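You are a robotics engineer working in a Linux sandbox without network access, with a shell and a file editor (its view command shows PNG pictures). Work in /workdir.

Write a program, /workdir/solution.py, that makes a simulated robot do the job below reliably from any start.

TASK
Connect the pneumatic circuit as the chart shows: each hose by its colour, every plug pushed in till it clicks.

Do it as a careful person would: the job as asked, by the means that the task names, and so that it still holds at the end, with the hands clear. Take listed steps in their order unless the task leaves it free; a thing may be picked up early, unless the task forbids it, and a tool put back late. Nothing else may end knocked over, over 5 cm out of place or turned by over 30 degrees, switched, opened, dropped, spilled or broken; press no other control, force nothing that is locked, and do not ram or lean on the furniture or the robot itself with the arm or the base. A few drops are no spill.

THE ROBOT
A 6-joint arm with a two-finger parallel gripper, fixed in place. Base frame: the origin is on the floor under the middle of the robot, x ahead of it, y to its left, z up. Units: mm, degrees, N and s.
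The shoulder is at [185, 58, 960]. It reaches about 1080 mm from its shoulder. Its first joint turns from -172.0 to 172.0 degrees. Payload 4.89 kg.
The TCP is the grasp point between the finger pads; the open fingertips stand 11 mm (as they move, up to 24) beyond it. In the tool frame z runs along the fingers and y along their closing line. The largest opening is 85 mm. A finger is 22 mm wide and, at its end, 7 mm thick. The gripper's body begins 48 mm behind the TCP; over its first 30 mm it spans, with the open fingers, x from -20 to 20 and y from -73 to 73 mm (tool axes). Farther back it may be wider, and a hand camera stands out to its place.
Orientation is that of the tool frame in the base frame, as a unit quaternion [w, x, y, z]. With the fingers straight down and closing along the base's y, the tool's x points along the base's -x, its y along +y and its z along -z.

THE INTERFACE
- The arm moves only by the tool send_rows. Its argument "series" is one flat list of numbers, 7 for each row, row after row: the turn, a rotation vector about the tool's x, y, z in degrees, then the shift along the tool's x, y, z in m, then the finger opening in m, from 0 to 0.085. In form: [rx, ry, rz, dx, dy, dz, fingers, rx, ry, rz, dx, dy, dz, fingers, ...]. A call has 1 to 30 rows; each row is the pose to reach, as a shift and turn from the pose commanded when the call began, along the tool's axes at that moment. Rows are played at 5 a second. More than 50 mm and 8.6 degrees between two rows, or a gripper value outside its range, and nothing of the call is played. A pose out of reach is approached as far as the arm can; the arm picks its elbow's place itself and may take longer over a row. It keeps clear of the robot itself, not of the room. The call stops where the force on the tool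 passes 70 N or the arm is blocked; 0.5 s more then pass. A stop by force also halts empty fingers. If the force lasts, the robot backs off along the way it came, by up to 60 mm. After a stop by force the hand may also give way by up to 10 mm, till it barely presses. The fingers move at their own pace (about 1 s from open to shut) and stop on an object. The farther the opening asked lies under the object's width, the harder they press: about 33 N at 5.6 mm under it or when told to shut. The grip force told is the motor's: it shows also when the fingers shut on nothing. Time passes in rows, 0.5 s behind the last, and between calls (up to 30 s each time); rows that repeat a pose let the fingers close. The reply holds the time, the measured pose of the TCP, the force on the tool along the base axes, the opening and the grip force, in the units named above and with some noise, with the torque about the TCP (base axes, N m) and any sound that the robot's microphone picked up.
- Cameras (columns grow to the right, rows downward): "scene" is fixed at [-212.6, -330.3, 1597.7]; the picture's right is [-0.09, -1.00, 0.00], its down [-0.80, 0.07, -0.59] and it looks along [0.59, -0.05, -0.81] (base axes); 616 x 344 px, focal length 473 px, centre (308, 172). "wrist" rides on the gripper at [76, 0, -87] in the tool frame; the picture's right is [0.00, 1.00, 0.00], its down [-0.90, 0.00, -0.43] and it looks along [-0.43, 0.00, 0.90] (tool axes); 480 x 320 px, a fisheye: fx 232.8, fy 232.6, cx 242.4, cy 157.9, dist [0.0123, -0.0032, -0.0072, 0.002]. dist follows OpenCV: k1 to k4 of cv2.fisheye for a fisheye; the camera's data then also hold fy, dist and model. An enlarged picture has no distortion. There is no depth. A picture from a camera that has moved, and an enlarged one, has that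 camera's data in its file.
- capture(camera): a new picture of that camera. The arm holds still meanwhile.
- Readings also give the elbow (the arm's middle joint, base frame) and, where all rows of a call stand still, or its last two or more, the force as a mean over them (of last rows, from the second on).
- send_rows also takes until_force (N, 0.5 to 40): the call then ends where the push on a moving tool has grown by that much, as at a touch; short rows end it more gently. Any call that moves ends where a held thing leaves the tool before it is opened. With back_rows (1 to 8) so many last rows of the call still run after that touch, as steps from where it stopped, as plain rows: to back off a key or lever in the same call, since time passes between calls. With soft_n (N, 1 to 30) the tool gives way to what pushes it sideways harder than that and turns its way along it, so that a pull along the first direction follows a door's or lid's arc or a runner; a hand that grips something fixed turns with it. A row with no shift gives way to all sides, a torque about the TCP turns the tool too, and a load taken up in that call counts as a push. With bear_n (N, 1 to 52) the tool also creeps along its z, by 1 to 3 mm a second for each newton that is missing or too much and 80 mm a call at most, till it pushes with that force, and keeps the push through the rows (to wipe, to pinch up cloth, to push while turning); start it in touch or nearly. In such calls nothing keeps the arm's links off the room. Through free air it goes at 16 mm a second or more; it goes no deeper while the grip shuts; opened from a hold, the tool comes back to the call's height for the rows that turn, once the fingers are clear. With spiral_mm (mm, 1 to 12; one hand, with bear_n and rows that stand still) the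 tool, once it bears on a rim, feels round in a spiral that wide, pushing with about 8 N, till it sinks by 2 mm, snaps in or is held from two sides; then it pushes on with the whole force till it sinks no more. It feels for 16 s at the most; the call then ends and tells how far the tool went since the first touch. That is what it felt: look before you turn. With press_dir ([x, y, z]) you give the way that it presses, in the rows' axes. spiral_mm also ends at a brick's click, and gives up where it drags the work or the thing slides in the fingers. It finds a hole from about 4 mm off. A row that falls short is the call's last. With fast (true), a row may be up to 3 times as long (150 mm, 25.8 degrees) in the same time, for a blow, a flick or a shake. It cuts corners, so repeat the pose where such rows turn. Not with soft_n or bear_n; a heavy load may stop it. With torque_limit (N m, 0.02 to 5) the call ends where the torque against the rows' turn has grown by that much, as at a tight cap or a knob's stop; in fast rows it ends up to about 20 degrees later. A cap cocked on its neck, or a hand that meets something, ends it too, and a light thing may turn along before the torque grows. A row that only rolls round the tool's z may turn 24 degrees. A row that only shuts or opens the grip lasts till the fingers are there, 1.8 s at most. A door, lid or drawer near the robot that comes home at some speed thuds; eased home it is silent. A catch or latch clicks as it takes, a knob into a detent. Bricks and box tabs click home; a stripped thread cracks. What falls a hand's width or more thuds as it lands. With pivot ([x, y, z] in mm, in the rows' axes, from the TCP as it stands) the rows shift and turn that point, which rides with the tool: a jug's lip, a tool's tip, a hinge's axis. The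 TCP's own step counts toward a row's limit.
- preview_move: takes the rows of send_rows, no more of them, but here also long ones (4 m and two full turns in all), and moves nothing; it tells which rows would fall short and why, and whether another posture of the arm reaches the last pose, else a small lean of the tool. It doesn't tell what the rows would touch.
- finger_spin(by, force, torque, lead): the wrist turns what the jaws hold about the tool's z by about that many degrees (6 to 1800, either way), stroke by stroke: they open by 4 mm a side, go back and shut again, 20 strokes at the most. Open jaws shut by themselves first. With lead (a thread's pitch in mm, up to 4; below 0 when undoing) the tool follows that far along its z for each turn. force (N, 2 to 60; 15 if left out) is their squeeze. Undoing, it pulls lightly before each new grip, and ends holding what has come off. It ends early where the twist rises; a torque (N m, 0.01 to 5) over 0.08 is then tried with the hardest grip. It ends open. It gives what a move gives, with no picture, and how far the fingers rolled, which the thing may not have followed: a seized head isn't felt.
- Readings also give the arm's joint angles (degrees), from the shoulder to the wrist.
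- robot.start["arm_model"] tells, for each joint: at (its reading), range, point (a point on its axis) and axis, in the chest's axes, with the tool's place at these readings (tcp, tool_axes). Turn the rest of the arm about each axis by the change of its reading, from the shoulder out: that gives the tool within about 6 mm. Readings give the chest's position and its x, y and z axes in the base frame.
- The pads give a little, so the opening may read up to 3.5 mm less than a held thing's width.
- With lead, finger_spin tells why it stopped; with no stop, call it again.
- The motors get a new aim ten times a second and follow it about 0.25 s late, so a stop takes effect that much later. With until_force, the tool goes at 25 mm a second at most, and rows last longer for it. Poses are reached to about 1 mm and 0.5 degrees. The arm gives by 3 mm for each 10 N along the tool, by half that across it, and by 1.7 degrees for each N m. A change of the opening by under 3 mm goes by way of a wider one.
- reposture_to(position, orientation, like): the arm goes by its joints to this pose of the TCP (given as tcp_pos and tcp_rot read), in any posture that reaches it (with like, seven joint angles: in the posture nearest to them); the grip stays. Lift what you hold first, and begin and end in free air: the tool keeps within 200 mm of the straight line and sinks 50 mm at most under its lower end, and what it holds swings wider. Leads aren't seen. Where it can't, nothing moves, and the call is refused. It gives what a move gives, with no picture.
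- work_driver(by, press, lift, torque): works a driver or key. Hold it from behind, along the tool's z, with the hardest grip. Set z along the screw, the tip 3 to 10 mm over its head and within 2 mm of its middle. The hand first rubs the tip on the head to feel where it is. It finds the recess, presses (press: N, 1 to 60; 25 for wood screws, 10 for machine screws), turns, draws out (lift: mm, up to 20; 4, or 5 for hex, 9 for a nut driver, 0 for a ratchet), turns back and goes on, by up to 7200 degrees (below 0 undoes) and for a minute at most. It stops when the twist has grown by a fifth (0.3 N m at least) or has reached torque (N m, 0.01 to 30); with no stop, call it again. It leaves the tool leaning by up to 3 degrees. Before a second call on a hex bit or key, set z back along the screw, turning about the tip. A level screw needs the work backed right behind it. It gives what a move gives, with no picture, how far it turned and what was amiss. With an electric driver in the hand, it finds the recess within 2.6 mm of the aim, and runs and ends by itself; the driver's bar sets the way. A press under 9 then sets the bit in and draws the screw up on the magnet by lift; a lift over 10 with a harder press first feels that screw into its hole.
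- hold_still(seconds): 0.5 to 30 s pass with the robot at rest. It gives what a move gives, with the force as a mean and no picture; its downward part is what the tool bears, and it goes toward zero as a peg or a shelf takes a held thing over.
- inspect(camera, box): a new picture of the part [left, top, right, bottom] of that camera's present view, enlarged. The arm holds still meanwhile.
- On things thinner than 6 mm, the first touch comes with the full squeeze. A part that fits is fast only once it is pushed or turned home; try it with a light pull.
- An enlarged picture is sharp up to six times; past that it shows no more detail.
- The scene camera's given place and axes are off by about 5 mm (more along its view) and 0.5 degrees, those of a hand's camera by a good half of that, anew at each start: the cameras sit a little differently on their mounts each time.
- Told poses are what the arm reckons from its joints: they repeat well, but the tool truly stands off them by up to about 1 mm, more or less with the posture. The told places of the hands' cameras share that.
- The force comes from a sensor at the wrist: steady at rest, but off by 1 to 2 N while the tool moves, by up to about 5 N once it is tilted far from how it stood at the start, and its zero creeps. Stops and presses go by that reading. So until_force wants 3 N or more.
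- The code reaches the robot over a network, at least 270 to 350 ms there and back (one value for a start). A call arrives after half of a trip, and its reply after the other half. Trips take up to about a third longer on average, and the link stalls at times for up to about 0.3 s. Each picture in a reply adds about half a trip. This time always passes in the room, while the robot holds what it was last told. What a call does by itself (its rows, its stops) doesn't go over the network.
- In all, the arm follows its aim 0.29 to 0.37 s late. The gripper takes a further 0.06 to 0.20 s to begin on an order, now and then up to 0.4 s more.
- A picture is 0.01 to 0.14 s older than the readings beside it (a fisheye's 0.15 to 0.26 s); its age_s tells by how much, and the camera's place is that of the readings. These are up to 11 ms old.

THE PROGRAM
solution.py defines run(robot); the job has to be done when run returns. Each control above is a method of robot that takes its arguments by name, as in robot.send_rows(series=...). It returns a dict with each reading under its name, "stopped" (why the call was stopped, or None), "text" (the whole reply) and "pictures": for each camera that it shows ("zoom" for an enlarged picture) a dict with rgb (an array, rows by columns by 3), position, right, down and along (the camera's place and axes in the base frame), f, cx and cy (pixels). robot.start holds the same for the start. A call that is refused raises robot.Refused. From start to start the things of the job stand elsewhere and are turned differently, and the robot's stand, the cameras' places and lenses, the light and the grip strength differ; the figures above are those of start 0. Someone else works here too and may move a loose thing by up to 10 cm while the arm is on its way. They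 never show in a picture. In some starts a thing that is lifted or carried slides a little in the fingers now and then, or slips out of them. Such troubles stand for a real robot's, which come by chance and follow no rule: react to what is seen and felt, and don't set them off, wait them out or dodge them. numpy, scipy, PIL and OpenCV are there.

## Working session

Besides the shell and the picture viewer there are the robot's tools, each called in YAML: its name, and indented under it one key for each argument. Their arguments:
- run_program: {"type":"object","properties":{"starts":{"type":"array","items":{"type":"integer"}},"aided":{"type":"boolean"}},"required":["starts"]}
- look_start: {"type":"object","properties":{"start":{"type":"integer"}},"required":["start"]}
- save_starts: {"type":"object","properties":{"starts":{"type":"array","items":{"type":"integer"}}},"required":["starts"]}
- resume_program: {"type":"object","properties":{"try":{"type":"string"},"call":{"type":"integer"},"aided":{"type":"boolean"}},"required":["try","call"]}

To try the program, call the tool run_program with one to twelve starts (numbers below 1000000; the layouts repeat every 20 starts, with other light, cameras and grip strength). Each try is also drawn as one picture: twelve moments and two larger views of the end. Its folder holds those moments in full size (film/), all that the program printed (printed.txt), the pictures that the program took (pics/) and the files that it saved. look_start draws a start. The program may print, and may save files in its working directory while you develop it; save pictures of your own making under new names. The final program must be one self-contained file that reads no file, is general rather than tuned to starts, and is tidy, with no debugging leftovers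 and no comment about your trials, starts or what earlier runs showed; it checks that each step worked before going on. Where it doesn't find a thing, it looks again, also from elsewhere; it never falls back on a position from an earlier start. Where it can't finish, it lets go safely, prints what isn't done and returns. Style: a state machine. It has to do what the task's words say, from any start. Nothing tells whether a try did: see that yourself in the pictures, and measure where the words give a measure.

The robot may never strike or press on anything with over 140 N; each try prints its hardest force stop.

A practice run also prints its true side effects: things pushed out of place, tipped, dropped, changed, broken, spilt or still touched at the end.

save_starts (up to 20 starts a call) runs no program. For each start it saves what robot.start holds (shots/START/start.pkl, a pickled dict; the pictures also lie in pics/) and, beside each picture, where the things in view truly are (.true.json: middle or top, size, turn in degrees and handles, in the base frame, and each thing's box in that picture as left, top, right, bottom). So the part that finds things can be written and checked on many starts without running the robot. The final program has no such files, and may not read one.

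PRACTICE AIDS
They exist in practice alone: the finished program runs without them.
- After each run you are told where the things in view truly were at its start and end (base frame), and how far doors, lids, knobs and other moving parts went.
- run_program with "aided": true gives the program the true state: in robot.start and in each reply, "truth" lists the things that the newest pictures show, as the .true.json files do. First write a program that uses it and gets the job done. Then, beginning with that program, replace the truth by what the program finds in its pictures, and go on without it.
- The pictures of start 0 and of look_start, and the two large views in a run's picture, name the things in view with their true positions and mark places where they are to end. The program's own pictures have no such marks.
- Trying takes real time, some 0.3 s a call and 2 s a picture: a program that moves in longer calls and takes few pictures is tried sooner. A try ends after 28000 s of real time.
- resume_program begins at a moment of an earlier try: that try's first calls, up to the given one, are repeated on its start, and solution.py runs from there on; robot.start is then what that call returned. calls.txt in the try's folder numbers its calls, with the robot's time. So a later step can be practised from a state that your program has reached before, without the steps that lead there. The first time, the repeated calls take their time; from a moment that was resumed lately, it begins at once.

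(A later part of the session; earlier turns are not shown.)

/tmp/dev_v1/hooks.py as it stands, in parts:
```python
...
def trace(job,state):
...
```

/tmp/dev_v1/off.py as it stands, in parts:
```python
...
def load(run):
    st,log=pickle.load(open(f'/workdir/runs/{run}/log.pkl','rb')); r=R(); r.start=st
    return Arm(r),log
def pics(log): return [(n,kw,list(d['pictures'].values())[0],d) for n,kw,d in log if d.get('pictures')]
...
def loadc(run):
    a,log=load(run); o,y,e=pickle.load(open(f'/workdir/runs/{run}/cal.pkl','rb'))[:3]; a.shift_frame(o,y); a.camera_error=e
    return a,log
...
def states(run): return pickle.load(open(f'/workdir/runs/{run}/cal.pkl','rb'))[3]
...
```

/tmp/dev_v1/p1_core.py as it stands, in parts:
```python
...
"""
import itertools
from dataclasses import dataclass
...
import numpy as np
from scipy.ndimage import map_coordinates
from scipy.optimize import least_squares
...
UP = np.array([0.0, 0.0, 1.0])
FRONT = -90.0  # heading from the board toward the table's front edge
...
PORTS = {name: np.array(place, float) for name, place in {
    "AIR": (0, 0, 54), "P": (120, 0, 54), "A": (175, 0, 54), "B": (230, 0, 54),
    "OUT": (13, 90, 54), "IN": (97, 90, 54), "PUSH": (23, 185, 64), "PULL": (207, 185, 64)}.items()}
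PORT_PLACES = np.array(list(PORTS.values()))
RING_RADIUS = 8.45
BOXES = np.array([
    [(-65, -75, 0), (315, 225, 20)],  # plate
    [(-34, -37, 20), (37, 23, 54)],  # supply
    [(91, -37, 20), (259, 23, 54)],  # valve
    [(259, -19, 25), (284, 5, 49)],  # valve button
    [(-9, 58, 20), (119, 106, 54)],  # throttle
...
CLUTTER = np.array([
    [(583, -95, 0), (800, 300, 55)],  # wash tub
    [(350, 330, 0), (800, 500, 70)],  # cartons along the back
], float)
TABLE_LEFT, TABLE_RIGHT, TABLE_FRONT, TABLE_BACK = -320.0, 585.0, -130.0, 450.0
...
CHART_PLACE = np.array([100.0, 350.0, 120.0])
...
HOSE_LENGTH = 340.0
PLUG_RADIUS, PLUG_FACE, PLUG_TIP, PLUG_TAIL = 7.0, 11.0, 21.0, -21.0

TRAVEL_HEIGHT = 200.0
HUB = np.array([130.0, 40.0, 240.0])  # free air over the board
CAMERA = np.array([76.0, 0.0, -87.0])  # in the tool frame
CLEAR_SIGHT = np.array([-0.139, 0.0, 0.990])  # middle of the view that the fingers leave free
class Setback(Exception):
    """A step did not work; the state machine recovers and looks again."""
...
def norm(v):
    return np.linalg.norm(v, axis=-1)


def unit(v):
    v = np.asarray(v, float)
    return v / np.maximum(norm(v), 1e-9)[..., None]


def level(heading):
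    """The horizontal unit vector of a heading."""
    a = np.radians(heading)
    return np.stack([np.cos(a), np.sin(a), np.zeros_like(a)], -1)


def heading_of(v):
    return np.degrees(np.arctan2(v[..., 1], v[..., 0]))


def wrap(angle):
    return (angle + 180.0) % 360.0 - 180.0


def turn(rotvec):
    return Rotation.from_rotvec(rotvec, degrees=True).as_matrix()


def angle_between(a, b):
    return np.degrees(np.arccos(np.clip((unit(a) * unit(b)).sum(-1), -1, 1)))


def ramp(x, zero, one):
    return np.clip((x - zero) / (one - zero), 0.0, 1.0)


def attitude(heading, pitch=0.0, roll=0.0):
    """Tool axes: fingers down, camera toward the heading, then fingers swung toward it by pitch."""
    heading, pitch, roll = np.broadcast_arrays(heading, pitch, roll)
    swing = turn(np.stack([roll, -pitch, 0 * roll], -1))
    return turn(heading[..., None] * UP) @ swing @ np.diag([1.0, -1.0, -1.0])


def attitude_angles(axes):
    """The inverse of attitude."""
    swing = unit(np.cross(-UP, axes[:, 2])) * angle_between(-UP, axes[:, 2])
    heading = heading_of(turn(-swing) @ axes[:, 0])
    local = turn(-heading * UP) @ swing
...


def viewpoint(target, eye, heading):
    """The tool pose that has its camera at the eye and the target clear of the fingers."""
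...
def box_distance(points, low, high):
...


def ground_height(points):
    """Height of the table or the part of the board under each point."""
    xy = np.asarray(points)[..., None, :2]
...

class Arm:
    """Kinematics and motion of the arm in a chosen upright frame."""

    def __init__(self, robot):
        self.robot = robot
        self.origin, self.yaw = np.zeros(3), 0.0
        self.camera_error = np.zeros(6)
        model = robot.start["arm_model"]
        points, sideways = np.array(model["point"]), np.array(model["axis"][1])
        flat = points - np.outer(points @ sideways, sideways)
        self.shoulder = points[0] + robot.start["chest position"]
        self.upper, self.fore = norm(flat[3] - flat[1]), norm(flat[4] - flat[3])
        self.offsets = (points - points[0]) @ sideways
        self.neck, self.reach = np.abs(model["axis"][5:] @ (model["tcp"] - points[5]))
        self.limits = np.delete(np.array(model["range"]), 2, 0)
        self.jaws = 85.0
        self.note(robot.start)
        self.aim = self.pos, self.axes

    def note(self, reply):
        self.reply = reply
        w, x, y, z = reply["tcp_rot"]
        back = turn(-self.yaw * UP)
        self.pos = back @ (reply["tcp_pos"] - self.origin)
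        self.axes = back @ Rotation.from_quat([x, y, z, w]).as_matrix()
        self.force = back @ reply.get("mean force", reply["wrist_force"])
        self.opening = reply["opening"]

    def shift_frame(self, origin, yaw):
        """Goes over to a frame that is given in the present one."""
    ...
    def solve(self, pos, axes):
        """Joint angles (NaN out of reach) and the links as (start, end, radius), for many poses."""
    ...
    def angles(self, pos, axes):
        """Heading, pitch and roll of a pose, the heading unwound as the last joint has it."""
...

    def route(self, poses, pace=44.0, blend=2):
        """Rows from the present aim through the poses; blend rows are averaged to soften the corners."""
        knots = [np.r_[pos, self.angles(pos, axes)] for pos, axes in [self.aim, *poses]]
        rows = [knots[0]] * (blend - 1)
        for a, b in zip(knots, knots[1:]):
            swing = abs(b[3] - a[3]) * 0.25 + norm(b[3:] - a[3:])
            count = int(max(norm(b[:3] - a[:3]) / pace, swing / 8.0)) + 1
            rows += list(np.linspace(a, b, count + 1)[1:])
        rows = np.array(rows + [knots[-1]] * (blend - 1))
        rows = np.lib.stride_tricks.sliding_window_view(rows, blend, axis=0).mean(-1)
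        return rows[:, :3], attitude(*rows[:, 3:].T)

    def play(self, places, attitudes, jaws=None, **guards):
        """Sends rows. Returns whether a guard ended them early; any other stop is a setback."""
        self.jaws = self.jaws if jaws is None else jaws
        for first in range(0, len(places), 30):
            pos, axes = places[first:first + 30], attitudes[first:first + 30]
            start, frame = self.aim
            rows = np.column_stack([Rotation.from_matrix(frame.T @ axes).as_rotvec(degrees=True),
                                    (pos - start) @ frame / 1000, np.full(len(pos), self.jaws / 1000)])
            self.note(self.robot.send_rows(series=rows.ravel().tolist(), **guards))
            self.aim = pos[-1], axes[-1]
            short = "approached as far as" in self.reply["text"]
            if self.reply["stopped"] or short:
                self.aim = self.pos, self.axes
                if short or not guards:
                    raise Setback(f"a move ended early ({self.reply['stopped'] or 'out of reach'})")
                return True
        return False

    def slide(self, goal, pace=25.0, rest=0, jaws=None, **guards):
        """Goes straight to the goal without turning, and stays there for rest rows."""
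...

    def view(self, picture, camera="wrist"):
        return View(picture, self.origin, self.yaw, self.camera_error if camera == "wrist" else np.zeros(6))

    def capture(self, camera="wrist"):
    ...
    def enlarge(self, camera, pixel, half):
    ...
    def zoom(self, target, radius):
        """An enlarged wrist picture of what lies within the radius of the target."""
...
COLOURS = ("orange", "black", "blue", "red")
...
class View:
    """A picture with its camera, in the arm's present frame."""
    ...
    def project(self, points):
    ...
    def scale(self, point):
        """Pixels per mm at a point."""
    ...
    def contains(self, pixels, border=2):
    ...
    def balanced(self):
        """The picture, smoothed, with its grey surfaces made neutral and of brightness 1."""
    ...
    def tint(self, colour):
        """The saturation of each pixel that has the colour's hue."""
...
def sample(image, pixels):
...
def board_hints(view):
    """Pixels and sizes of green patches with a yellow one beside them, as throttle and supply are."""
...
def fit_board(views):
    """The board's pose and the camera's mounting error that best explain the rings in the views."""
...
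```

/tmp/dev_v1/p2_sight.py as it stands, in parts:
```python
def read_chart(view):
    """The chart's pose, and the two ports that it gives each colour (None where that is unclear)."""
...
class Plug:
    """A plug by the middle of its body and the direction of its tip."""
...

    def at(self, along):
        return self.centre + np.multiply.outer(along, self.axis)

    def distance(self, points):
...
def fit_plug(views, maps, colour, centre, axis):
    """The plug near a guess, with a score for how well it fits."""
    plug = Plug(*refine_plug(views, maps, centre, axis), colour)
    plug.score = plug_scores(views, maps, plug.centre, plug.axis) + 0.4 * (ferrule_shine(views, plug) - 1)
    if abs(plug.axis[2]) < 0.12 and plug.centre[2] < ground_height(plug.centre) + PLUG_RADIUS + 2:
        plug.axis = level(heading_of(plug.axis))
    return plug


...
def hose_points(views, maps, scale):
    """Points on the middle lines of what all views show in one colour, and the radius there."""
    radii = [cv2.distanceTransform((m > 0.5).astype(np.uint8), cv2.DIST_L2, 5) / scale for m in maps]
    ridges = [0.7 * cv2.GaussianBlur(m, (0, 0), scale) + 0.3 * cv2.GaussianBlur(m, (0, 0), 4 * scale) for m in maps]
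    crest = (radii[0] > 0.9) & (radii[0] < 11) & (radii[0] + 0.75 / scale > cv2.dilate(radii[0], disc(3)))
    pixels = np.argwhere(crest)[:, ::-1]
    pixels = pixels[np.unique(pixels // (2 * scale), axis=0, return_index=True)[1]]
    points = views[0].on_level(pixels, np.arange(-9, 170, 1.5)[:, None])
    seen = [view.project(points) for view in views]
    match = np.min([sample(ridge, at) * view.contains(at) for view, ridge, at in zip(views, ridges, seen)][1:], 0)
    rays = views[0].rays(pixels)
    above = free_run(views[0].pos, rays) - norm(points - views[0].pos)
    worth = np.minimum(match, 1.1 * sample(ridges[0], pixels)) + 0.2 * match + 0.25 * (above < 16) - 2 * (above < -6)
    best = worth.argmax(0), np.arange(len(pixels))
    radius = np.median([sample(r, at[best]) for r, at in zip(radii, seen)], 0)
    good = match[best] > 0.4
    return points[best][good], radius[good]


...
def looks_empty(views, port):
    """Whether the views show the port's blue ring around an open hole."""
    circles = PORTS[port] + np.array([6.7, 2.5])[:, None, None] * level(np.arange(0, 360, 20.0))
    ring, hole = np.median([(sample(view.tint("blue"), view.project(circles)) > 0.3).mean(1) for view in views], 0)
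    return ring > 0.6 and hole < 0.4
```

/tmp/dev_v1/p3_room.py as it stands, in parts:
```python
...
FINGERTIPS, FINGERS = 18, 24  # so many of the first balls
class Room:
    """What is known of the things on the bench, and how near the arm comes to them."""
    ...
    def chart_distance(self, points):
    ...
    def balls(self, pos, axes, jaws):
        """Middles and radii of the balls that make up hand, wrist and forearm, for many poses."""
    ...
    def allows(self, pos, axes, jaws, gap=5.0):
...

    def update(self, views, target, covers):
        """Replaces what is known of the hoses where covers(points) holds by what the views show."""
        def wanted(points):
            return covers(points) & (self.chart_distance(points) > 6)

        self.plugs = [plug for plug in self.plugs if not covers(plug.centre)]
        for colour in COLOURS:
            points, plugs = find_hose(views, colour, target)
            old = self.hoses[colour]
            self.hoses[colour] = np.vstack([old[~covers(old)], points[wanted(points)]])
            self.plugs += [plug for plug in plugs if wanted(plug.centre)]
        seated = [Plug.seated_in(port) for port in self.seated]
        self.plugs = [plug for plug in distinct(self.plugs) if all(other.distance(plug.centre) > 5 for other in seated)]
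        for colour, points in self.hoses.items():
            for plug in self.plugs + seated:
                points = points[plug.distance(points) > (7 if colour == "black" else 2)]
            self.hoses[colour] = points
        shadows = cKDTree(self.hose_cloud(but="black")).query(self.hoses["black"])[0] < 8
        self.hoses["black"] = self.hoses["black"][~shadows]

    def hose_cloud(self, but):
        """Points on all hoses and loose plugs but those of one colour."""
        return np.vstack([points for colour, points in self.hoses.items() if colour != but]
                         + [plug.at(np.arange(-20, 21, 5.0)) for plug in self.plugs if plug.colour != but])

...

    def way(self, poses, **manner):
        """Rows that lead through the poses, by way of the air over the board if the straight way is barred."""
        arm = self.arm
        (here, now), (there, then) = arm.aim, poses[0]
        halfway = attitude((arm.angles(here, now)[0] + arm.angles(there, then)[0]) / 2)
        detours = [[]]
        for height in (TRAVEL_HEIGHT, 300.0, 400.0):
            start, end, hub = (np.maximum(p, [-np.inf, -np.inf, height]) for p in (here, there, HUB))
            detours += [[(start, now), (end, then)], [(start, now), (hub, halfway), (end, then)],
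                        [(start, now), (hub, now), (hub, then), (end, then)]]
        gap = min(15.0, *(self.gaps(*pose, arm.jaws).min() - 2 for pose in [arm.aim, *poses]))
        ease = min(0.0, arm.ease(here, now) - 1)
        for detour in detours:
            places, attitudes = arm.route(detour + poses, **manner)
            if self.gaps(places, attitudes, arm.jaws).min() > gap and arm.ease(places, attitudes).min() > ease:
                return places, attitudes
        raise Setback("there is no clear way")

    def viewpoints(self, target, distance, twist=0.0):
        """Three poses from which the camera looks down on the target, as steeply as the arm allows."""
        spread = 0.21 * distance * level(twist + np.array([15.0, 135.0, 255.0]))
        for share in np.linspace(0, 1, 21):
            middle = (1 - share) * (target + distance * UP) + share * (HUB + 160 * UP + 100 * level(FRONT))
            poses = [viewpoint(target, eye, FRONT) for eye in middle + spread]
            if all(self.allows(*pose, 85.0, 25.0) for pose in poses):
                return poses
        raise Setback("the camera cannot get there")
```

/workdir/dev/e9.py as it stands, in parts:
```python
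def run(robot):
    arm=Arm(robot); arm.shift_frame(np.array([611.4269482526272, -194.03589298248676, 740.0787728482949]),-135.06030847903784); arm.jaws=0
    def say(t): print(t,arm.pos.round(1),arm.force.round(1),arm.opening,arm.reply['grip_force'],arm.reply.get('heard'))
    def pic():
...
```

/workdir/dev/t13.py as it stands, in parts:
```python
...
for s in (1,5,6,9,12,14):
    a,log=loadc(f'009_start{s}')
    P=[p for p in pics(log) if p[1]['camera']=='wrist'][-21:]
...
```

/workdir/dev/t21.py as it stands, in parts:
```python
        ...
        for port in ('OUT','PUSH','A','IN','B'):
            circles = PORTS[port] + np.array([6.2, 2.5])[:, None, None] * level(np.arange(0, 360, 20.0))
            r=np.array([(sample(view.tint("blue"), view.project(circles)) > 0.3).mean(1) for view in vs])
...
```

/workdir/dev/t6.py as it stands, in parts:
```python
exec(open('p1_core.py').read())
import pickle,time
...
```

View /workdir/pics/m.png

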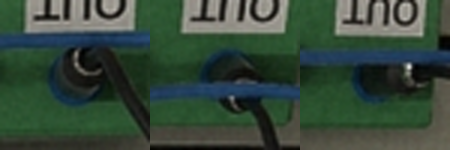

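```bash
cd /workdir/dev; cat > ed.py <<'E'
def sub(f,*pairs):
    s=open(f).read()
    for a,b in zip(pairs[::2],pairs[1::2]):
        assert s.count(a)==1,(f,s.count(a),a); s=s.replace(a,b)
    open(f,'w').write(s)
def between(f,a,b,new):
    s=open(f).read(); assert s.count(a)==1,(f,a); i=s.index(a); j=s.index(b,i+len(a)) if b else len(s)
    open(f,'w').write(s[:i]+new+s[j:])
E
python3 - <<'E'
from ed import *
sub('p1_core.py',
"[(350, 330, 0), (800, 500, 70)]","[(400, 390, 0), (860, 560, 70)]",
"7.0, 11.0, 21.0, -21.0","7.0, 11.0, 20.5, -21.0",
"TRAVEL_HEIGHT = 200.0","TRAVEL_HEIGHT = 290.0  # above the arches of connected hoses",
"HUB = np.array([130.0, 40.0, 240.0])","HUB = np.array([130.0, 40.0, TRAVEL_HEIGHT])",
"np.array([76.0, 0.0, -87.0])","np.array([76.3, 0.0, -86.7])",
"""        self.aim = self.pos, self.axes

    def note(""","""        self.aim = self.pos, self.axes
        self.camera_offset = robot.start["pictures"]["wrist"]["position"] - self.pos - self.axes @ CAMERA

    def note(""",
"""        self.jaws = 85.0
""","""        self.jaws = 85.0
        self.clicked = False
""",
"""        self.opening = reply["opening"]
""","""        self.opening = reply["opening"]
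        self.clicked |= "snap" in str(reply.get("heard"))
""",
"""        return View(picture, self.origin, self.yaw, self.camera_error if camera == "wrist" else np.zeros(6))
""","""        if camera == "wrist":
            return View(picture, self.origin + self.camera_offset, self.yaw, self.camera_error)
        return View(picture, self.origin, self.yaw, np.zeros(6))
""")
between('p1_core.py',"    def route(","    def play(",'''    def route(self, poses, pace=44.0, blend=BRISK):
        """Rows from the present aim through the poses, averaged so that each call starts and ends softly."""
        knots = [np.r_[pos, self.angles(pos, axes)] for pos, axes in [self.aim, *poses]]
        steps = [knots[0]]
        for a, b in zip(knots, knots[1:]):
            swing = abs(b[3] - a[3]) * 0.25 + norm(b[3:] - a[3:])
            steps += list(np.linspace(a, b, int(max(norm(b[:3] - a[:3]) / pace, swing / 8.0)) + 2)[1:])
        spare = len(blend) - 1
        calls = [np.pad(steps[first:first + CALL_ROWS - spare + 1], [(spare - 1, spare), (0, 0)], "edge")
                 for first in range(0, len(steps) - 1, CALL_ROWS - spare)]
        rows = np.vstack([sliding_window_view(call, len(blend), axis=0) @ blend for call in calls])
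        return rows[:, :3], attitude(*rows[:, 3:].T)

''')
sub('p1_core.py',
"""        for first in range(0, len(places), 30):
            pos, axes = places[first:first + 30], attitudes[first:first + 30]
""","""        for first in range(0, len(places), CALL_ROWS):
            pos, axes = places[first:first + CALL_ROWS], attitudes[first:first + CALL_ROWS]
""",
"""                if short or not guards:""","""                if short or not guards or "left the tool" in self.reply["stopped"]:""",
"from scipy.ndimage","from numpy.lib.stride_tricks import sliding_window_view\nfrom scipy.ndimage",
"""class Arm:
""","""CALL_ROWS = 30
BRISK = np.ones(2) / 2
STEADY = np.convolve(np.ones(5), np.ones(6)) / 30  # averages over the swing of a hanging hose


class Arm:
""",
"""    def view(self, picture""","""    def settle(self, pos, axes):
        \"\"\"Goes to a pose nearby, in free air, and takes out what the reading is off by.\"\"\"
        for _ in range(3):
            self.aim = self.pos, self.axes
            if norm(self.pos - pos) > 0.4 or np.abs(self.axes - axes).max() > 0.02:
                self.play(*self.route([(pos, axes)] * 2, pace=12.0))
        self.aim = self.pos, self.axes

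    def view(self, picture""")

sub('p2_sight.py',
"np.arange(-9, 170, 1.5)","np.arange(-9, 0.5 * views[0].pos[2], 1.5)",
"np.array([6.7, 2.5])","np.array([6.2, 2.5])",
"ring > 0.6 and hole < 0.4","ring > 0.9 and hole < 0.2",
"""    def at(self, along):""","""    def carried(self, pos, axes):
        \"\"\"Where a plug that is given in the tool frame lies with the tool at this pose.\"\"\"
        return Plug(pos + axes @ self.centre, axes @ self.axis)

    def held_by(self, pos, axes):
        \"\"\"The inverse of carried.\"\"\"
        return Plug((self.centre - pos) @ axes, self.axis @ axes)

    def at(self, along):""",
"""    if abs(plug.axis[2]) < 0.12 and plug.centre[2] < ground_height(plug.centre) + PLUG_RADIUS + 2:
        plug.axis = level(heading_of(plug.axis))
""","""    doubt = np.clip(1.3 - plug.score, 0.0, 0.7)
    resting = ground_height(plug.centre) + PLUG_RADIUS
    if abs(plug.axis[2]) < 0.15 + 0.5 * doubt and abs(plug.centre[2] - resting) < 2.5 + 6 * doubt:
        sight = plug.centre - np.mean([view.pos for view in views], 0)
        plug.centre += sight * (resting - plug.centre[2]) / sight[2]
        plug.axis = level(heading_of(plug.axis - sight * plug.axis[2] / sight[2]))
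""")
open('p2_sight.py','a').write('''

def ring_offset(view, port, heading):
    """How far a port's ring lies from its place, toward the heading and to the left of it; None if it is hidden."""
    tries = np.array(list(itertools.product(np.arange(-6, 6.1, 0.5), np.arange(-4, 4.1, 0.2))))
    middles = PORTS[port] + tries @ level(heading + np.array([0.0, 90.0]))
    circles = np.multiply.outer(RING_RADIUS + np.array([-1.2, -0.6, -0.2, 0.2, 0.6, 1.2]), level(np.arange(0, 360, 10.0)))
    blue = sample(ramp(view.tint("blue"), 0.15, 0.45), view.project(middles[:, None, None] + circles)).mean(-1)
    contrast = blue[:, :3].mean(1) - blue[:, 3:].mean(1)
    return tries[contrast.argmax()] if contrast.max() > 0.45 else None


def edge_maps(view, blur):
    """0 to 1: how sharply the picture changes from column to column, and from row to row."""
    image = cv2.GaussianBlur(np.sqrt(view.balanced()), (0, 0), 0.8)
    changes = [norm(np.gradient(image, axis=axis)) for axis in (1, 0)]
    return [cv2.GaussianBlur(change / (change + 0.03), (0, 0), blur) for change in changes]


def fit_held(view, guess, side):
    """The plug between the fingers, which close along the side; about 0.7 is a good score."""
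    flanks = [(along, sign * radius, 0) for sign in (-1, 1) for along, radius in PLUG_FLANKS]
    rims = [(along, radius * np.sin(angle), radius * np.cos(angle))
            for along, radius, count in PLUG_RIMS for angle in np.linspace(-0.9, 0.9, count)]
    along, across, near = np.array(flanks + rims).T[..., None]
    sight = unit(guess.centre - view.pos)
    shifts = np.array([np.cross(sight, side), side, sight])
    best = np.zeros(4)
    for blur, steps, counts in ((2.0, (0.4, 0.5, 2, 6), (28, 3, 5, 7)), (0.7, (0.15, 0.15, 0.5, 2), (5, 3, 8, 5))):
        tries = best + steps * np.array(list(itertools.product(*(range(-n, n + 1) for n in counts))))
        centres, axes = guess.centre + tries[:, :3] @ shifts, turn(tries[:, 3:] * side) @ guess.axis
        fronts = np.cross(side, axes)
        pixels = view.project(centres[:, None] + along * axes[:, None] + across * side + near * fronts[:, None])
        columns, rows = edge_maps(view, blur)
        scores = np.hstack([sample(columns, pixels[:, :len(flanks)]), sample(rows, pixels[:, len(flanks):])]).mean(1)
        k = (scores - np.abs(tries) @ [0.002, 0, 0.003, 0.001]).argmax()
        best = tries[k]
    return Plug(centres[k], axes[k], score=scores[k])
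''')
sub('p1_core.py',"""20.5, -21.0
""","""20.5, -21.0
PLUG_FLANKS = [(18, 2.7), (15.5, 2.7), (13, 2.7), (9.5, 6.85), (7, 6.85), (-9, 6.85),
               (-12, 6.25), (-14, 5.1), (-16, 4.5), (-18.5, 4.5)]  # place and radius
PLUG_RIMS = [(20.5, 1.5, 3), (11, 6.6, 11), (-11, 6.85, 5),
             (-15, 4.5, 5), (-19.6, 4.5, 5), (-21, 3.9, 3)]  # place, radius and weight
""")

sub('p3_room.py',
'''    def update(self, views, target, covers):
        """Replaces what is known of the hoses where covers(points) holds by what the views show."""
        def wanted''','''    def update(self, views, target):
        """Replaces what is known of the hoses by what the views show, as far as they all reach."""
        def covers(points):
            return np.all([view.contains(view.project(points), 20 * view.scale(target)) for view in views], 0)

        def wanted''',
'''    def hose_cloud(self, but):''','''    def forget(self, colour):
        self.plugs = [plug for plug in self.plugs if plug.colour != colour]
        self.hoses[colour] = np.empty((0, 3))

    def hose_cloud(self, but=None):''',
"(HUB + 160 * UP + 100 * level(FRONT))","(HUB + 110 * UP + 100 * level(FRONT))")
between('p3_room.py',"    def way(","    def viewpoints(",'''    def way(self, poses, **manner):
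        """Rows that lead through the poses, by way of the air over the board if the straight way is not clear."""
        arm = self.arm
        (here, now), (there, then) = arm.aim, poses[0]
        halfway = attitude((arm.angles(here, now)[0] + arm.angles(there, then)[0]) / 2)
        detours = [(min(here[2], there[2]), [])]
        for height in (200.0, TRAVEL_HEIGHT, 400.0):
            start, end, hub = (at_least(p, height) for p in (here, there, HUB))
            detours += [(height, [(start, now), *between, (end, then)])
                        for between in ([], [(hub, halfway)], [(hub, now), (hub, then)])]
        gap = min(15.0, *(self.gaps(*pose, arm.jaws).min() - 2 for pose in [arm.aim, *poses]))
        ease = min(0.0, arm.ease(here, now) - 1)
        ways = []
        for height, detour in detours:
            rows = arm.route(detour + poses, **manner)
            if self.gaps(*rows, arm.jaws).min() > gap and arm.ease(*rows).min() > ease:
                low = height < TRAVEL_HEIGHT - 10 and norm((there - here)[:2]) > 180
                ways.append((self.brushes(*rows, arm.jaws, self.hose_cloud()).sum() + 0.1 * len(rows[0]) + 5 * low, rows))
        if not ways:
            raise Setback("there is no clear way")
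        return min(ways, key=lambda way: way[0])[1]

''')
sub('p1_core.py','''def attitude(heading''','''def at_least(point, height):
    return np.maximum(point, [-np.inf, -np.inf, height])


def attitude(heading''')
E
cat > p4_plan.py <<'E'


# ---------------------------------------------------------------- planning

HEEL, TOE = np.array([-11.0, 0.0, 24.0]), np.array([11.0, 0.0, 24.0])  # the pads' corners in the tool frame
SLANT_COSTS = {45: 0.0, 52: 0.6, 38: 0.6, 30: 2.0}
RELEASE_JAWS = 24.0
HANGING_DROP = 292.0  # from the tip of a plug held upright down to the tip of the one that hangs from it
HANGING_CLEAR = 135.0  # height at which a hanging plug passes over the board and its plugs
LAYING_RUN = 65.0  # straight stretch laid behind a plug's middle, which gives it its direction
LAYING_REACH = 175.0  # from the end of that stretch to the hose's other end
LAYING_ANCHORS = np.array([(x, y, 0) for x in (-215, -150, 410, 490) for y in (-50, 240)], float)


@dataclass
class Grasp:
    plug: Plug
    held: Plug  # the same plug in the tool frame
    axes: np.ndarray
    jaws: float
    cost: float

    @property
    def pos(self):
        return self.plug.centre - self.axes @ self.held.centre


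@dataclass
class Plan:
    grasp: Grasp
    port: str
    heading: float  # the side of the port that the hand is on
    spot: Plug  # where the hose's other plug is to be laid, or None if that is seated
    cost: float
    legs: list = None  # lists of poses; the arm rests after each list


def held_at(slant):
    """A plug in the tool frame, gripped by fingers that slant toward its tip; the tip stands out."""
    cos, sin = np.cos(np.radians(slant)), np.sin(np.radians(slant))
    axis, down = np.array([cos, 0, sin]), np.array([-sin, 0, cos])
    return Plug(HEEL + (22 * cos - 8.0) * axis - 6.3 * down, axis)


def upright(held, tip, heading):
    """The tool pose that has the held plug's tip at a place and pointing down."""
    axes = attitude(heading, -np.degrees(np.arctan2(held.axis[0], held.axis[2])))
    return tip - axes @ held.at(PLUG_TIP), axes


def segment_distance(points, start, end):
    """Level distance of points from stretches."""
    along, offset = (end - start)[..., :2], (points - start)[..., :2]
    share = np.clip((offset * along).sum(-1) / (norm(along) ** 2 + 1e-9), 0, 1)
    return norm(offset - share[..., None] * along)


def descent_costs(room, pos, axes, jaws, cloud, plug):
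    """The cost of coming down to each pose and closing there, for what is in the way besides the plug."""
    descent = pos + np.multiply.outer([0, 8, 20, 45, 90, 160], UP)[:, None]
    gaps = room.gaps(descent, axes, jaws).min(0)
    tips, hand = gaps[:, :FINGERTIPS].min(1), gaps[:, FINGERTIPS:].min(1)
    cost = 3 * ramp(tips, 0.5, -1.5) + ramp(gaps[:, FINGERS:].min(1), 10, 2)
    middles, radii = room.balls(pos, axes, jaws)
    for other in room.plugs:
        if other is not plug:
            cost += 8 * ramp((other.distance(middles) - radii).min(1), 1, -3)
    brushes = np.maximum(room.brushes(descent[:3], axes, jaws, cloud).max(0), room.brushes(pos, axes, 10, cloud))
    cost += 5 * brushes[:, :FINGERTIPS].max(1) + 0.2 * brushes[:, FINGERTIPS:].sum(1)
    return np.where((tips > -1.5) & (hand > 2) & (room.arm.ease(descent, axes).min(0) > 0), cost, np.inf)


def grasps_for(room, plug):
    """The best grasp of a plug for each slant that has one."""
    own = room.hoses[plug.colour]
    cloud = np.vstack([room.hose_cloud(but=plug.colour), own[segment_distance(own, plug.at(25), plug.at(-50)) > 8]])
    rise = 90 - angle_between(plug.axis, UP)
    rolls = np.array([0, -10, 10, -25, 25, -45, 45] + [-90, 90, -135, 135, 180] * int(rise < -50), float)
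    found = []
    for slant, slant_cost in SLANT_COSTS.items():
        held = held_at(slant)
        axes = turn(np.outer(rolls, plug.axis)) @ attitude(heading_of(plug.axis), slant + rise)
        options = []
        for jaws, jaws_cost in ((25.0, 0.0), (19.0, 0.7)):
            costs = descent_costs(room, plug.centre - axes @ held.centre, axes, jaws, cloud, plug)
            costs += slant_cost + jaws_cost + np.minimum(np.abs(rolls) / 15, 2)
            options += [Grasp(plug, held, axes[k], jaws, costs[k]) for k in np.flatnonzero(costs < np.inf)]
        found += sorted(options, key=lambda grasp: grasp.cost)[:1]
    return found


def pinch_for(room, colour, end):
    """The best grasp of a hose itself, a little way from its loose end, or None."""
    own = room.hoses[colour]
    options = []
    for point in own[(norm(own - end) > 25) & (norm(own - end) < 200)][::4]:
        near = own[norm(own - point) < 14]
        middle = near.mean(0)
        _, spread, directions = np.linalg.svd((near - middle) * [1, 1, 0])
        if len(near) < 8 or spread[1] > 0.2 * spread[0] or middle[2] < ground_height(middle) - 4:
            continue
        onward = directions[0] * np.sign(directions[0] @ (end - middle))
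        plug = Plug(middle + (norm(end - middle) - PLUG_TAIL) * onward, onward, colour)
        axes = attitude(heading_of(onward) + np.array([0.0, 180.0]))
        pos = at_least(middle - 12 * UP, ground_height(middle) + 1) + TOE[2] * UP
        cloud = room.hose_cloud()
        cloud = cloud[segment_distance(cloud, middle - 30 * onward, middle + 30 * onward) > 5]
        costs = descent_costs(room, np.array([pos, pos]), axes, 19.0, cloud, None) + abs(norm(end - middle) - 45) / 25
        options += [Grasp(plug, plug.held_by(pos, axes[k]), axes[k], 19.0, costs[k])
                    for k in np.flatnonzero(costs < np.inf)]
    return min(options, key=lambda grasp: grasp.cost, default=None)


def heading_costs(room, held, port, headings, cloud):
    """The cost of plugging in with the hand on each of these sides of the port."""
    pos, axes = upright(held, PORTS[port] - (PLUG_TIP - PLUG_FACE) * UP, headings)
    stops = np.array([pos, pos + 40 * UP, pos + 80 * UP, pos + 120 * UP, pos - 35 * axes[..., 2]])
    gap = room.gaps(stops, axes, RELEASE_JAWS)[..., FINGERS:].min((0, 2))
    ease = room.arm.ease(stops, axes).min(0)
    brushes = room.brushes(stops, axes, RELEASE_JAWS, cloud).max(0).sum(1)
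    return np.where((gap > 4) & (ease > 0), 0.7 * brushes + ramp(gap, 12, 4) + 2 * ramp(ease, 15, 0), np.inf)


def table_space(room, points):
    """How far points on the table are from its edges and from the things on it."""
    x, y, _ = points.T
    edges = [x - TABLE_LEFT, y - TABLE_FRONT, TABLE_BACK - y, room.chart_distance(points)]
    boxes = [box_distance(points[:, :2], low[:2], high[:2]) for low, high in [BOXES[0], *CLUTTER]]
    return np.min(edges + boxes, 0)


def laying_spots(room, colour, anchor, open_ports):
    """Clear places on the table for a plug on a hose that runs to the anchor, with their costs, the best first."""
    x, y, heading = (a.ravel() for a in np.meshgrid(np.arange(-260, 540, 15.0), np.arange(-60, 300, 15.0),
                                                    np.arange(-180, 180, 15.0)))
    centres, axes = np.column_stack([x, y, 0 * x + PLUG_RADIUS]), level(heading)
    bends = centres - LAYING_RUN * axes
    onward = (anchor - bends) * [1, 1, 0]
    space = table_space(room, centres)
    cost = np.abs(norm(onward) - LAYING_REACH) / 25 + (angle_between(onward, -axes) / 35) ** 2 + 5 * ramp(space, 115, 30)
    keep = (space > 40) & (norm(onward) < LAYING_REACH + 45) & (cost < 9)
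    centres, axes, bends, heading, cost = (a[keep] for a in (centres, axes, bends, heading, cost))
    cost += 5 * ramp(cKDTree(room.hose_cloud(but=colour)[:, :2]).query(centres[:, :2])[0], 70, 10)
    for port in open_ports:
        cost += 4 * ramp(segment_distance(PORTS[port], bends, anchor), 55, 15)
    for stray in (-25, 0, 25):
        tool = attitude(heading + stray, 42.0)
        pos = centres - tool @ held_at(42).centre
        cost += 2.0 * ((room.gaps(pos, tool, 25.0)[:, FINGERS:].min(1) < 3) | (room.arm.ease(pos, tool) < 0))
    return [(Plug(centres[k], axes[k]), cost[k]) for k in np.argsort(cost)[:25]]


def hanging_legs(room, plan):
    """Ways to lift a hose clear by one plug, lay the other on its spot and go on to the port; the best first."""
    grasp, spot = plan.grasp, plan.spot
    start, aside = grasp.plug.at(-70) * [1, 1, 0], 30 * level(plan.heading)
    touch = spot.at(PLUG_TIP) * [1, 1, 0] + aside + HANGING_DROP * UP
    laying = [touch + 30 * (spot.axis + UP), touch - (LAYING_RUN + PLUG_TIP) * (spot.axis + UP),
              PORTS[plan.port] + 150 * UP, PORTS[plan.port] + 40 * UP]
    cloud = room.hose_cloud(but=grasp.plug.colour)
    arches = cloud[segment_distance(cloud, start, spot.centre) < 60, 2].max(initial=0)
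    for share in (0.0, 0.2, 0.4):
        for clear in np.linspace(max(arches + 25, HANGING_CLEAR), HANGING_CLEAR, 3):
            above = start + share * (HUB - start) * [1, 1, 0] + (HANGING_DROP + clear) * UP
            legs = [[above], [touch + 30 * spot.axis + clear * UP], laying]
            yield [[upright(grasp.held, tip, plan.heading) for tip in leg] for leg in legs]


def looping_legs(room, plan, partner):
    """Ways to take a hose's second plug to its port, with the loop kept off the open ports; the best first."""
    grasp, port = plan.grasp, PORTS[plan.port]
    middle, span = (port + PORTS[partner]) / 2, port - PORTS[partner]
    others = [PORTS[other] for other in PORTS if other != plan.port and other not in room.seated]
    side = min((sign * unit(np.cross(span, UP)) for sign in (1, -1)),
               key=lambda side: sum(norm(other - middle - 65 * side) < 85 for other in others)
               - 0.1 * side @ unit(grasp.plug.centre - middle))
    for share in (1.0, 0.6, 0.2):
        beside = port + share * np.sqrt(max(180 ** 2 - span @ span, 100 ** 2)) * side - 0.25 * span
        yield [[upright(grasp.held, tip, plan.heading)
                for tip in (beside + 130 * UP, beside + 90 * UP, port + 90 * UP, port + 40 * UP)]]


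def plans_for(room, plug, ports):
    """Ways to bring a loose plug into one of the two ports of its hose, the best first."""
    headings = np.arange(-180, 180, 15.0)
    free = [port for port in ports if port not in room.seated]
    grasps = grasps_for(room, plug)
    plans = []
    for port in free if grasps else []:
        others = [other for other in PORTS if other != port and other not in room.seated]
        ends = laying_spots(room, plug.colour, PORTS[port], others) if len(free) == 2 else [(None, 0.0)]
        for grasp in grasps:
            wrists = room.arm.solve(*upright(grasp.held, PORTS[port], headings))[0][:, 5]
            costs = heading_costs(room, grasp.held, port, headings, room.hose_cloud(but=plug.colour)) + grasp.cost
            costs += np.nan_to_num(np.abs(wrists - room.arm.solve(grasp.pos, grasp.axes)[0][5])) / 150
            for spot, spot_cost in ends:
                trail = (plug.centre if spot is None else spot.at(-LAYING_RUN)) - PORTS[port]
                total = costs + spot_cost + 3 * ramp(np.abs(wrap(headings - heading_of(trail))), 110, 30)
                plans += [Plan(grasp, port, headings[k], spot, total[k]) for k in np.flatnonzero(total < np.inf)]
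    for plan in sorted(plans, key=lambda plan: plan.cost)[:300]:
        partner, = set(ports) - {plan.port}
        lifted = plan.grasp.pos + 110 * UP, plan.grasp.axes
        for legs in hanging_legs(room, plan) if plan.spot else looping_legs(room, plan, partner):
            if room.allows(*room.arm.route(sum(legs, []), start=lifted), 14.0, 15.0).all():
                plan.legs = [[lifted], *legs]
                yield plan
                break
E
python3 - <<'E'
from ed import *
sub('p1_core.py','''blend=BRISK):
        """Rows from the present aim through the poses, averaged so that each call starts and ends softly."""
        knots = [np.r_[pos, self.angles(pos, axes)] for pos, axes in [self.aim, *poses]]''','''blend=BRISK, start=None):
        """Rows from the start or the present aim through the poses, blended so that each call begins and ends softly."""
        knots = [np.r_[pos, self.angles(pos, axes)] for pos, axes in [start or self.aim, *poses]]''')
E
cat > p5_job.py <<'E'


# ---------------------------------------------------------------- the job

BOARD_MIDDLE = np.array([115.0, 90.0, 54.0])
CALIBRATION_EYES = np.array([(115, -20, 440), (-100, 0, 300), (115, -170, 290), (330, 0, 300), (115, -10, 260)], float)
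CHART_EYES = np.array([(100, -20, 400), (200, 0, 380), (0, 0, 380), (100, -60, 320), (100, 60, 460)], float)
SIDE_ZONES = np.array([(-165, 55, 0), (440, 55, 0)], float)
SEARCH_ZONES = np.array([*SIDE_ZONES, (125, 75, 40), (-165, 270, 0), (130, 250, 0), (440, 270, 0),
                         (-120, -100, 0), (130, -100, 0), (380, -100, 0), (640, 80, 30)], float)
PROBES = [(0, 0), (2, 0), (-2, 0), (0, 2), (0, -2), (4, 0), (-4, 0), (2.5, 2), (-2.5, 2), (2.5, -2), (-2.5, -2)]
HOVER = 11.0  # height of a held plug's tip over its port while they are lined up
TRIES_PER_HOSE = 10


class Job:
    """The state machine: each state is a method that returns the next one."""

    def __init__(self, robot):
        self.arm = Arm(robot)
        self.room = Room(self.arm)
        self.circuit = None  # the two ports of each colour
        self.colour = None  # of the hose in work
        self.place = BOARD_MIDDLE  # where its loose plug was last known to be
        self.plan = None
        self.grasp = None  # while something is lifted
        self.setbacks = Counter()  # by colour
        self.misses = 0  # grasps in a row that took no plug

    def go(self, *poses, jaws=None, **manner):
        self.arm.play(*self.room.way(list(poses), **manner), jaws)

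    def look(self, target, distance, radius):
        """Looks at a place from three sides and notes the hoses and plugs there."""
        views = []
        for pose in self.room.viewpoints(target, distance, twist=40.0 * self.setbacks[self.colour]):
            self.go(pose, jaws=85.0)
            views.append(self.arm.zoom(target, radius))
        self.room.update(views, target)
        return views

    def free_ports(self, colour):
        return [port for port in self.circuit[colour] if port not in self.room.seated]

    def anchor(self):
        """The place of the port that the hose in work is already plugged into, or None."""
        return next((PORTS[port] for port in self.circuit[self.colour] if port in self.room.seated), None)

    def loose_plugs(self):
        anchor = self.anchor()
        plugs = [plug for plug in self.room.plugs if plug.colour == self.colour
                 and (anchor is None or norm(plug.centre - anchor) < HOSE_LENGTH + 30)]
        return plugs[:len(self.free_ports(self.colour))]

    def best_plan(self, plugs):
        plans = [next(plans_for(self.room, plug, self.circuit[self.colour]), None) for plug in plugs]
        return min(filter(None, plans), key=lambda plan: plan.cost - 5 * plan.grasp.plug.score, default=None)

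    def come_over(self, grasp):
        self.go((grasp.pos + 160 * UP, grasp.axes), (grasp.pos + 25 * UP, grasp.axes), jaws=grasp.jaws)
        self.arm.aim = self.arm.pos, self.arm.axes

    def lower(self, goal):
        """Goes down to the goal, or to just short of whatever the hand meets first."""
        arm = self.arm
        if arm.slide(goal + 4 * UP, pace=5.0, until_force=7.0) or arm.slide(goal, pace=1.0, until_force=6.0):
            log("   touch", arm.pos - goal, arm.force)
            arm.slide(arm.pos + 0.8 * UP, rest=1)

    def let_go(self):
        """Opens the fingers, draws them back and rises."""
        arm = self.arm
        self.grasp = None
        arm.slide(arm.aim[0], jaws=max(arm.jaws, RELEASE_JAWS))
        arm.aim = arm.pos, arm.axes
        back = arm.pos - 35 * arm.axes[:, 2]
        poses = [(place, arm.axes) for place in (back, back + 80 * UP, at_least(back + 80 * UP, TRAVEL_HEIGHT))]
        poses = [pose for pose in poses if self.room.allows(*pose, arm.jaws, 0.0)]
        if poses and arm.pos[2] < TRAVEL_HEIGHT:
            arm.play(*arm.route(poses, pace=15.0))

    def push(self, limit, depth):
        """Pushes down in small steps till a click is heard, the force is reached or the tool has sunk so far."""
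        arm = self.arm
        while not arm.clicked and arm.force[2] < limit and arm.pos[2] > depth and arm.aim[0][2] > depth - 20:
            arm.slide(arm.aim[0] - 2 * UP, pace=1.1, rest=2)
            log("  push", arm.pos[2] - depth, arm.force[2] - self.idle, arm.clicked)

    def holds(self):
        """Whether the plug in the fingers withstands a light pull; the hand is left without load."""
        arm = self.arm
        seat = arm.pos
        arm.slide(seat + 4.5 * UP, pace=2.0, rest=2)
        pull, rise = self.idle - arm.force[2], arm.pos[2] - seat[2]
        log("  pull", rise, pull, arm.clicked)
        arm.slide(seat + 0.5 * UP, pace=2.0)
        return arm.clicked

    # The states.

    def find_board(self):
        """Finds the board in either camera, raising and turning the hand to see more if need be."""
        arm = self.arm
        start, heading = arm.aim[0], attitude_angles(arm.aim[1])[0]
        aside = unit(np.cross(UP, start - arm.shoulder))
        glances = [(start + 70 * UP + shift * aside, attitude(heading + swing, -15.0))
                   for shift, swing in ((0, 0), (80, 90), (80, 180), (-80, -90), (-80, 0))]
        for glance in [None] + [glance for glance in glances if arm.ease(*glance) > 0]:
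            if glance:
                arm.play(*arm.route([glance]), until_force=12.0)
            for camera in ("wrist", "scene"):
                view = arm.capture(camera)
                closer = (arm.enlarge(camera, *hint) for hint in board_hints(view))
                for pose in map(board_pose, itertools.chain([view], closer)):
                    if pose is not None:
                        arm.shift_frame(pose[:3], pose[3])
                        return self.calibrate
        raise Setback("the board is not in view")

    def calibrate(self):
        """Measures the board's place and the camera's mounting from several sides."""
        self.arm.camera_error = np.zeros(6)
        views = []
        for eye in CALIBRATION_EYES:
            pose = viewpoint(BOARD_MIDDLE, eye, heading_of(eye - BOARD_MIDDLE))
            if self.room.allows(*pose, 85.0, 15.0):
                self.go(pose)
                views.append(self.arm.zoom(BOARD_MIDDLE - [0, 20, 0], 170))
        pose, self.arm.camera_error, count = fit_board(views)
        self.arm.shift_frame(pose[:3], pose[3])
        log("calibrate", count, self.arm.origin, self.arm.yaw, self.arm.camera_error)
        return self.study_chart

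    def study_chart(self):
        for eye in CHART_EYES:
            self.go(viewpoint(CHART_PLACE, eye, FRONT), jaws=85.0)
            pose, circuit = read_chart(self.arm.zoom(CHART_PLACE, 270))
            log("chart", pose, circuit and len(circuit))
            if circuit:
                self.room.chart, self.circuit = pose, circuit
                return self.survey
        raise Setback("the chart cannot be read")

    def survey(self):
        for zone in SIDE_ZONES:
            self.look(zone, 440, 215)
        return self.choose

    def choose(self):
        """Takes up the next hose; one that is begun comes first, one that keeps failing last."""
        colours = [colour for colour in COLOURS if self.free_ports(colour) and self.setbacks[colour] < TRIES_PER_HOSE]
        if not colours:
            return self.finish
        self.colour = min(colours, key=lambda colour: (self.setbacks[colour] // 5, len(self.free_ports(colour))))
        plugs = self.loose_plugs()
        if not plugs:
            return self.search
        plan = self.best_plan(plugs) if len(plugs) > 1 else None
        self.place = (plan.grasp.plug if plan else plugs[0]).centre
        return self.examine

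    def search(self):
        """Looks over the bench, from the last known place outward, till a plug of the hose shows."""
        anchor = self.anchor()
        for zone in sorted(SEARCH_ZONES, key=lambda zone: norm((zone - self.place)[:2])):
            if anchor is None or norm(zone - anchor) < HOSE_LENGTH + 100:
                self.look(zone, 420, 205)
                if self.loose_plugs():
                    return self.choose
        return self.pinch_hose

    def examine(self):
        """Looks closely at the plug and plans its way into a port."""
        among_hoses = any(norm(PORTS[port] - self.place) < 130 for port in self.room.seated)
        self.look(self.place, 350 if among_hoses else 280, 100)
        plugs = [plug for plug in self.loose_plugs() if norm((plug.centre - self.place)[:2]) < 75]
        if not plugs:
            raise Setback(f"no {self.colour} plug lies where it was expected")
        self.plan = self.best_plan(plugs)
        return self.pick_up if self.plan and self.misses < 2 else self.pinch_hose

    def pick_up(self):
        arm, grasp = self.arm, self.plan.grasp
        plug = grasp.plug
        self.misses += 1
        self.come_over(grasp)
        view = arm.zoom(plug.centre, 45)
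        likeness = view.likeness(self.colour, view.scale(plug.centre))
        seen = fit_plug([view], [likeness], self.colour, plug.centre, plug.axis)
        log("   pregrasp", seen.score, (seen.centre - plug.centre) @ np.array([plug.axis, grasp.axes[:, 1], UP]).T, angle_between(seen.axis, plug.axis))
        if seen.score < 0.4 * plug.score:
            raise Setback(f"the {self.colour} plug is no longer where it was")
        plug.centre[:2] = seen.centre[:2]
        self.lower(grasp.pos)
        arm.slide(arm.aim[0], rest=1, jaws=0.0)
        log("   closed", arm.opening, arm.reply["grip_force"], arm.force, arm.pos - grasp.pos)
        if abs(arm.opening - 2 * PLUG_RADIUS) > 1.5:
            raise Setback(f"the fingers did not close on the {self.colour} plug")
        self.grasp, self.misses = grasp, 0
        self.room.forget(self.colour)
        return self.carry

    def carry(self):
        arm = self.arm
        for leg in self.plan.legs:
            arm.play(*arm.route(leg, pace=36.0, blend=STEADY))
            log("  leg", arm.pos, arm.force, arm.opening)
            if arm.opening < 2 * PLUG_RADIUS - 2:
                raise Setback(f"the {self.colour} plug has slipped")
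        return self.line_up

    def line_up(self):
        """Sees how the plug sits in the fingers and sets it upright over the port's ring."""
        arm, plan, grasp = self.arm, self.plan, self.grasp
        for _ in range(3):
            arm.settle(*upright(grasp.held, PORTS[plan.port] + HOVER * UP, plan.heading))
            guess = grasp.held.carried(arm.pos, arm.axes)
            view = arm.zoom(guess.at(5), 38)
            seen, ring = fit_held(view, guess, arm.axes[:, 1]), ring_offset(view, plan.port, plan.heading)
            log("   held", seen.score, (seen.at(PLUG_TIP) - guess.at(PLUG_TIP)) @ np.array([level(plan.heading), level(plan.heading + 90), UP]).T, angle_between(seen.axis, guess.axis), "ring", ring)
            if seen.score < 0.54:
                raise Setback(f"the {self.colour} plug does not sit right in the fingers")
            grasp.held = seen.held_by(arm.pos, arm.axes)
            grasp.held.centre[1] = 0.0 if ring is None else grasp.held.centre[1] + ring[1]
            if angle_between(seen.axis, guess.axis) < 5:
                return self.plug_in
            if heading_costs(self.room, grasp.held, plan.port, np.array([plan.heading]), PORT_PLACES)[0] == np.inf:
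                break
        raise Setback(f"the {self.colour} plug has turned in the fingers")

    def plug_in(self):
        """Feels for the hole with the plug's tip and pushes it in."""
        arm, plan = self.arm, self.plan
        flush = PORTS[plan.port] - arm.axes @ self.grasp.held.at(PLUG_TIP)
        arm.clicked = False
        for probe in PROBES:
            above = flush + probe @ level(plan.heading + np.array([0.0, 90.0])) + 2.5 * UP
            arm.slide(above, pace=4.0, rest=2)
            self.idle = arm.force[2]
            off = arm.pos - above
            arm.slide(above - 7 * UP, pace=2.0, rest=2)
            self.push(self.idle + 6.5, flush[2] - 2.5)
            log("   probe", probe, off, flush[2] - arm.pos[2], arm.force[2] - self.idle)
            if arm.pos[2] <= flush[2] - 2.5 or arm.clicked:
                self.push(self.idle + 19, flush[2] - 9.5)
                return self.withdraw if arm.clicked and self.holds() else self.press_home
            arm.slide(above, pace=4.0)
        raise Setback(f"the {self.colour} plug does not enter {plan.port}")

    def press_home(self):
        """Grips a plug that stands part way in by its ferrule, where it cannot slide, and pushes on its shoulder."""
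        arm, plan = self.arm, self.plan
        arm.slide(arm.pos + 0.5 * UP, pace=3.0, rest=1)
        arm.slide(arm.aim[0], jaws=19.0)
        arm.aim = arm.pos, arm.axes
        neck = PORTS[plan.port] + 31.5 * UP - 0.7 * level(plan.heading) - arm.axes @ TOE
        arm.slide(neck, pace=5.0, rest=2)
        self.idle, arm.clicked = arm.force[2], False
        arm.slide(neck, rest=2, jaws=0.0)
        log("   neck", arm.opening, arm.force)
        self.grasp = None
        if arm.opening > 6:
            self.push(self.idle + 24, neck[2] - 12)
            if self.holds():
                return self.withdraw
        raise Setback(f"the {self.colour} plug did not click into {plan.port}")

    def withdraw(self):
        self.let_go()
        self.room.seated[self.plan.port] = self.colour
        if self.plan.spot is None:
            return self.check_board
        self.place = self.plan.spot.centre
        self.look(self.place, 380, 180)
        return self.choose

    def check_board(self):
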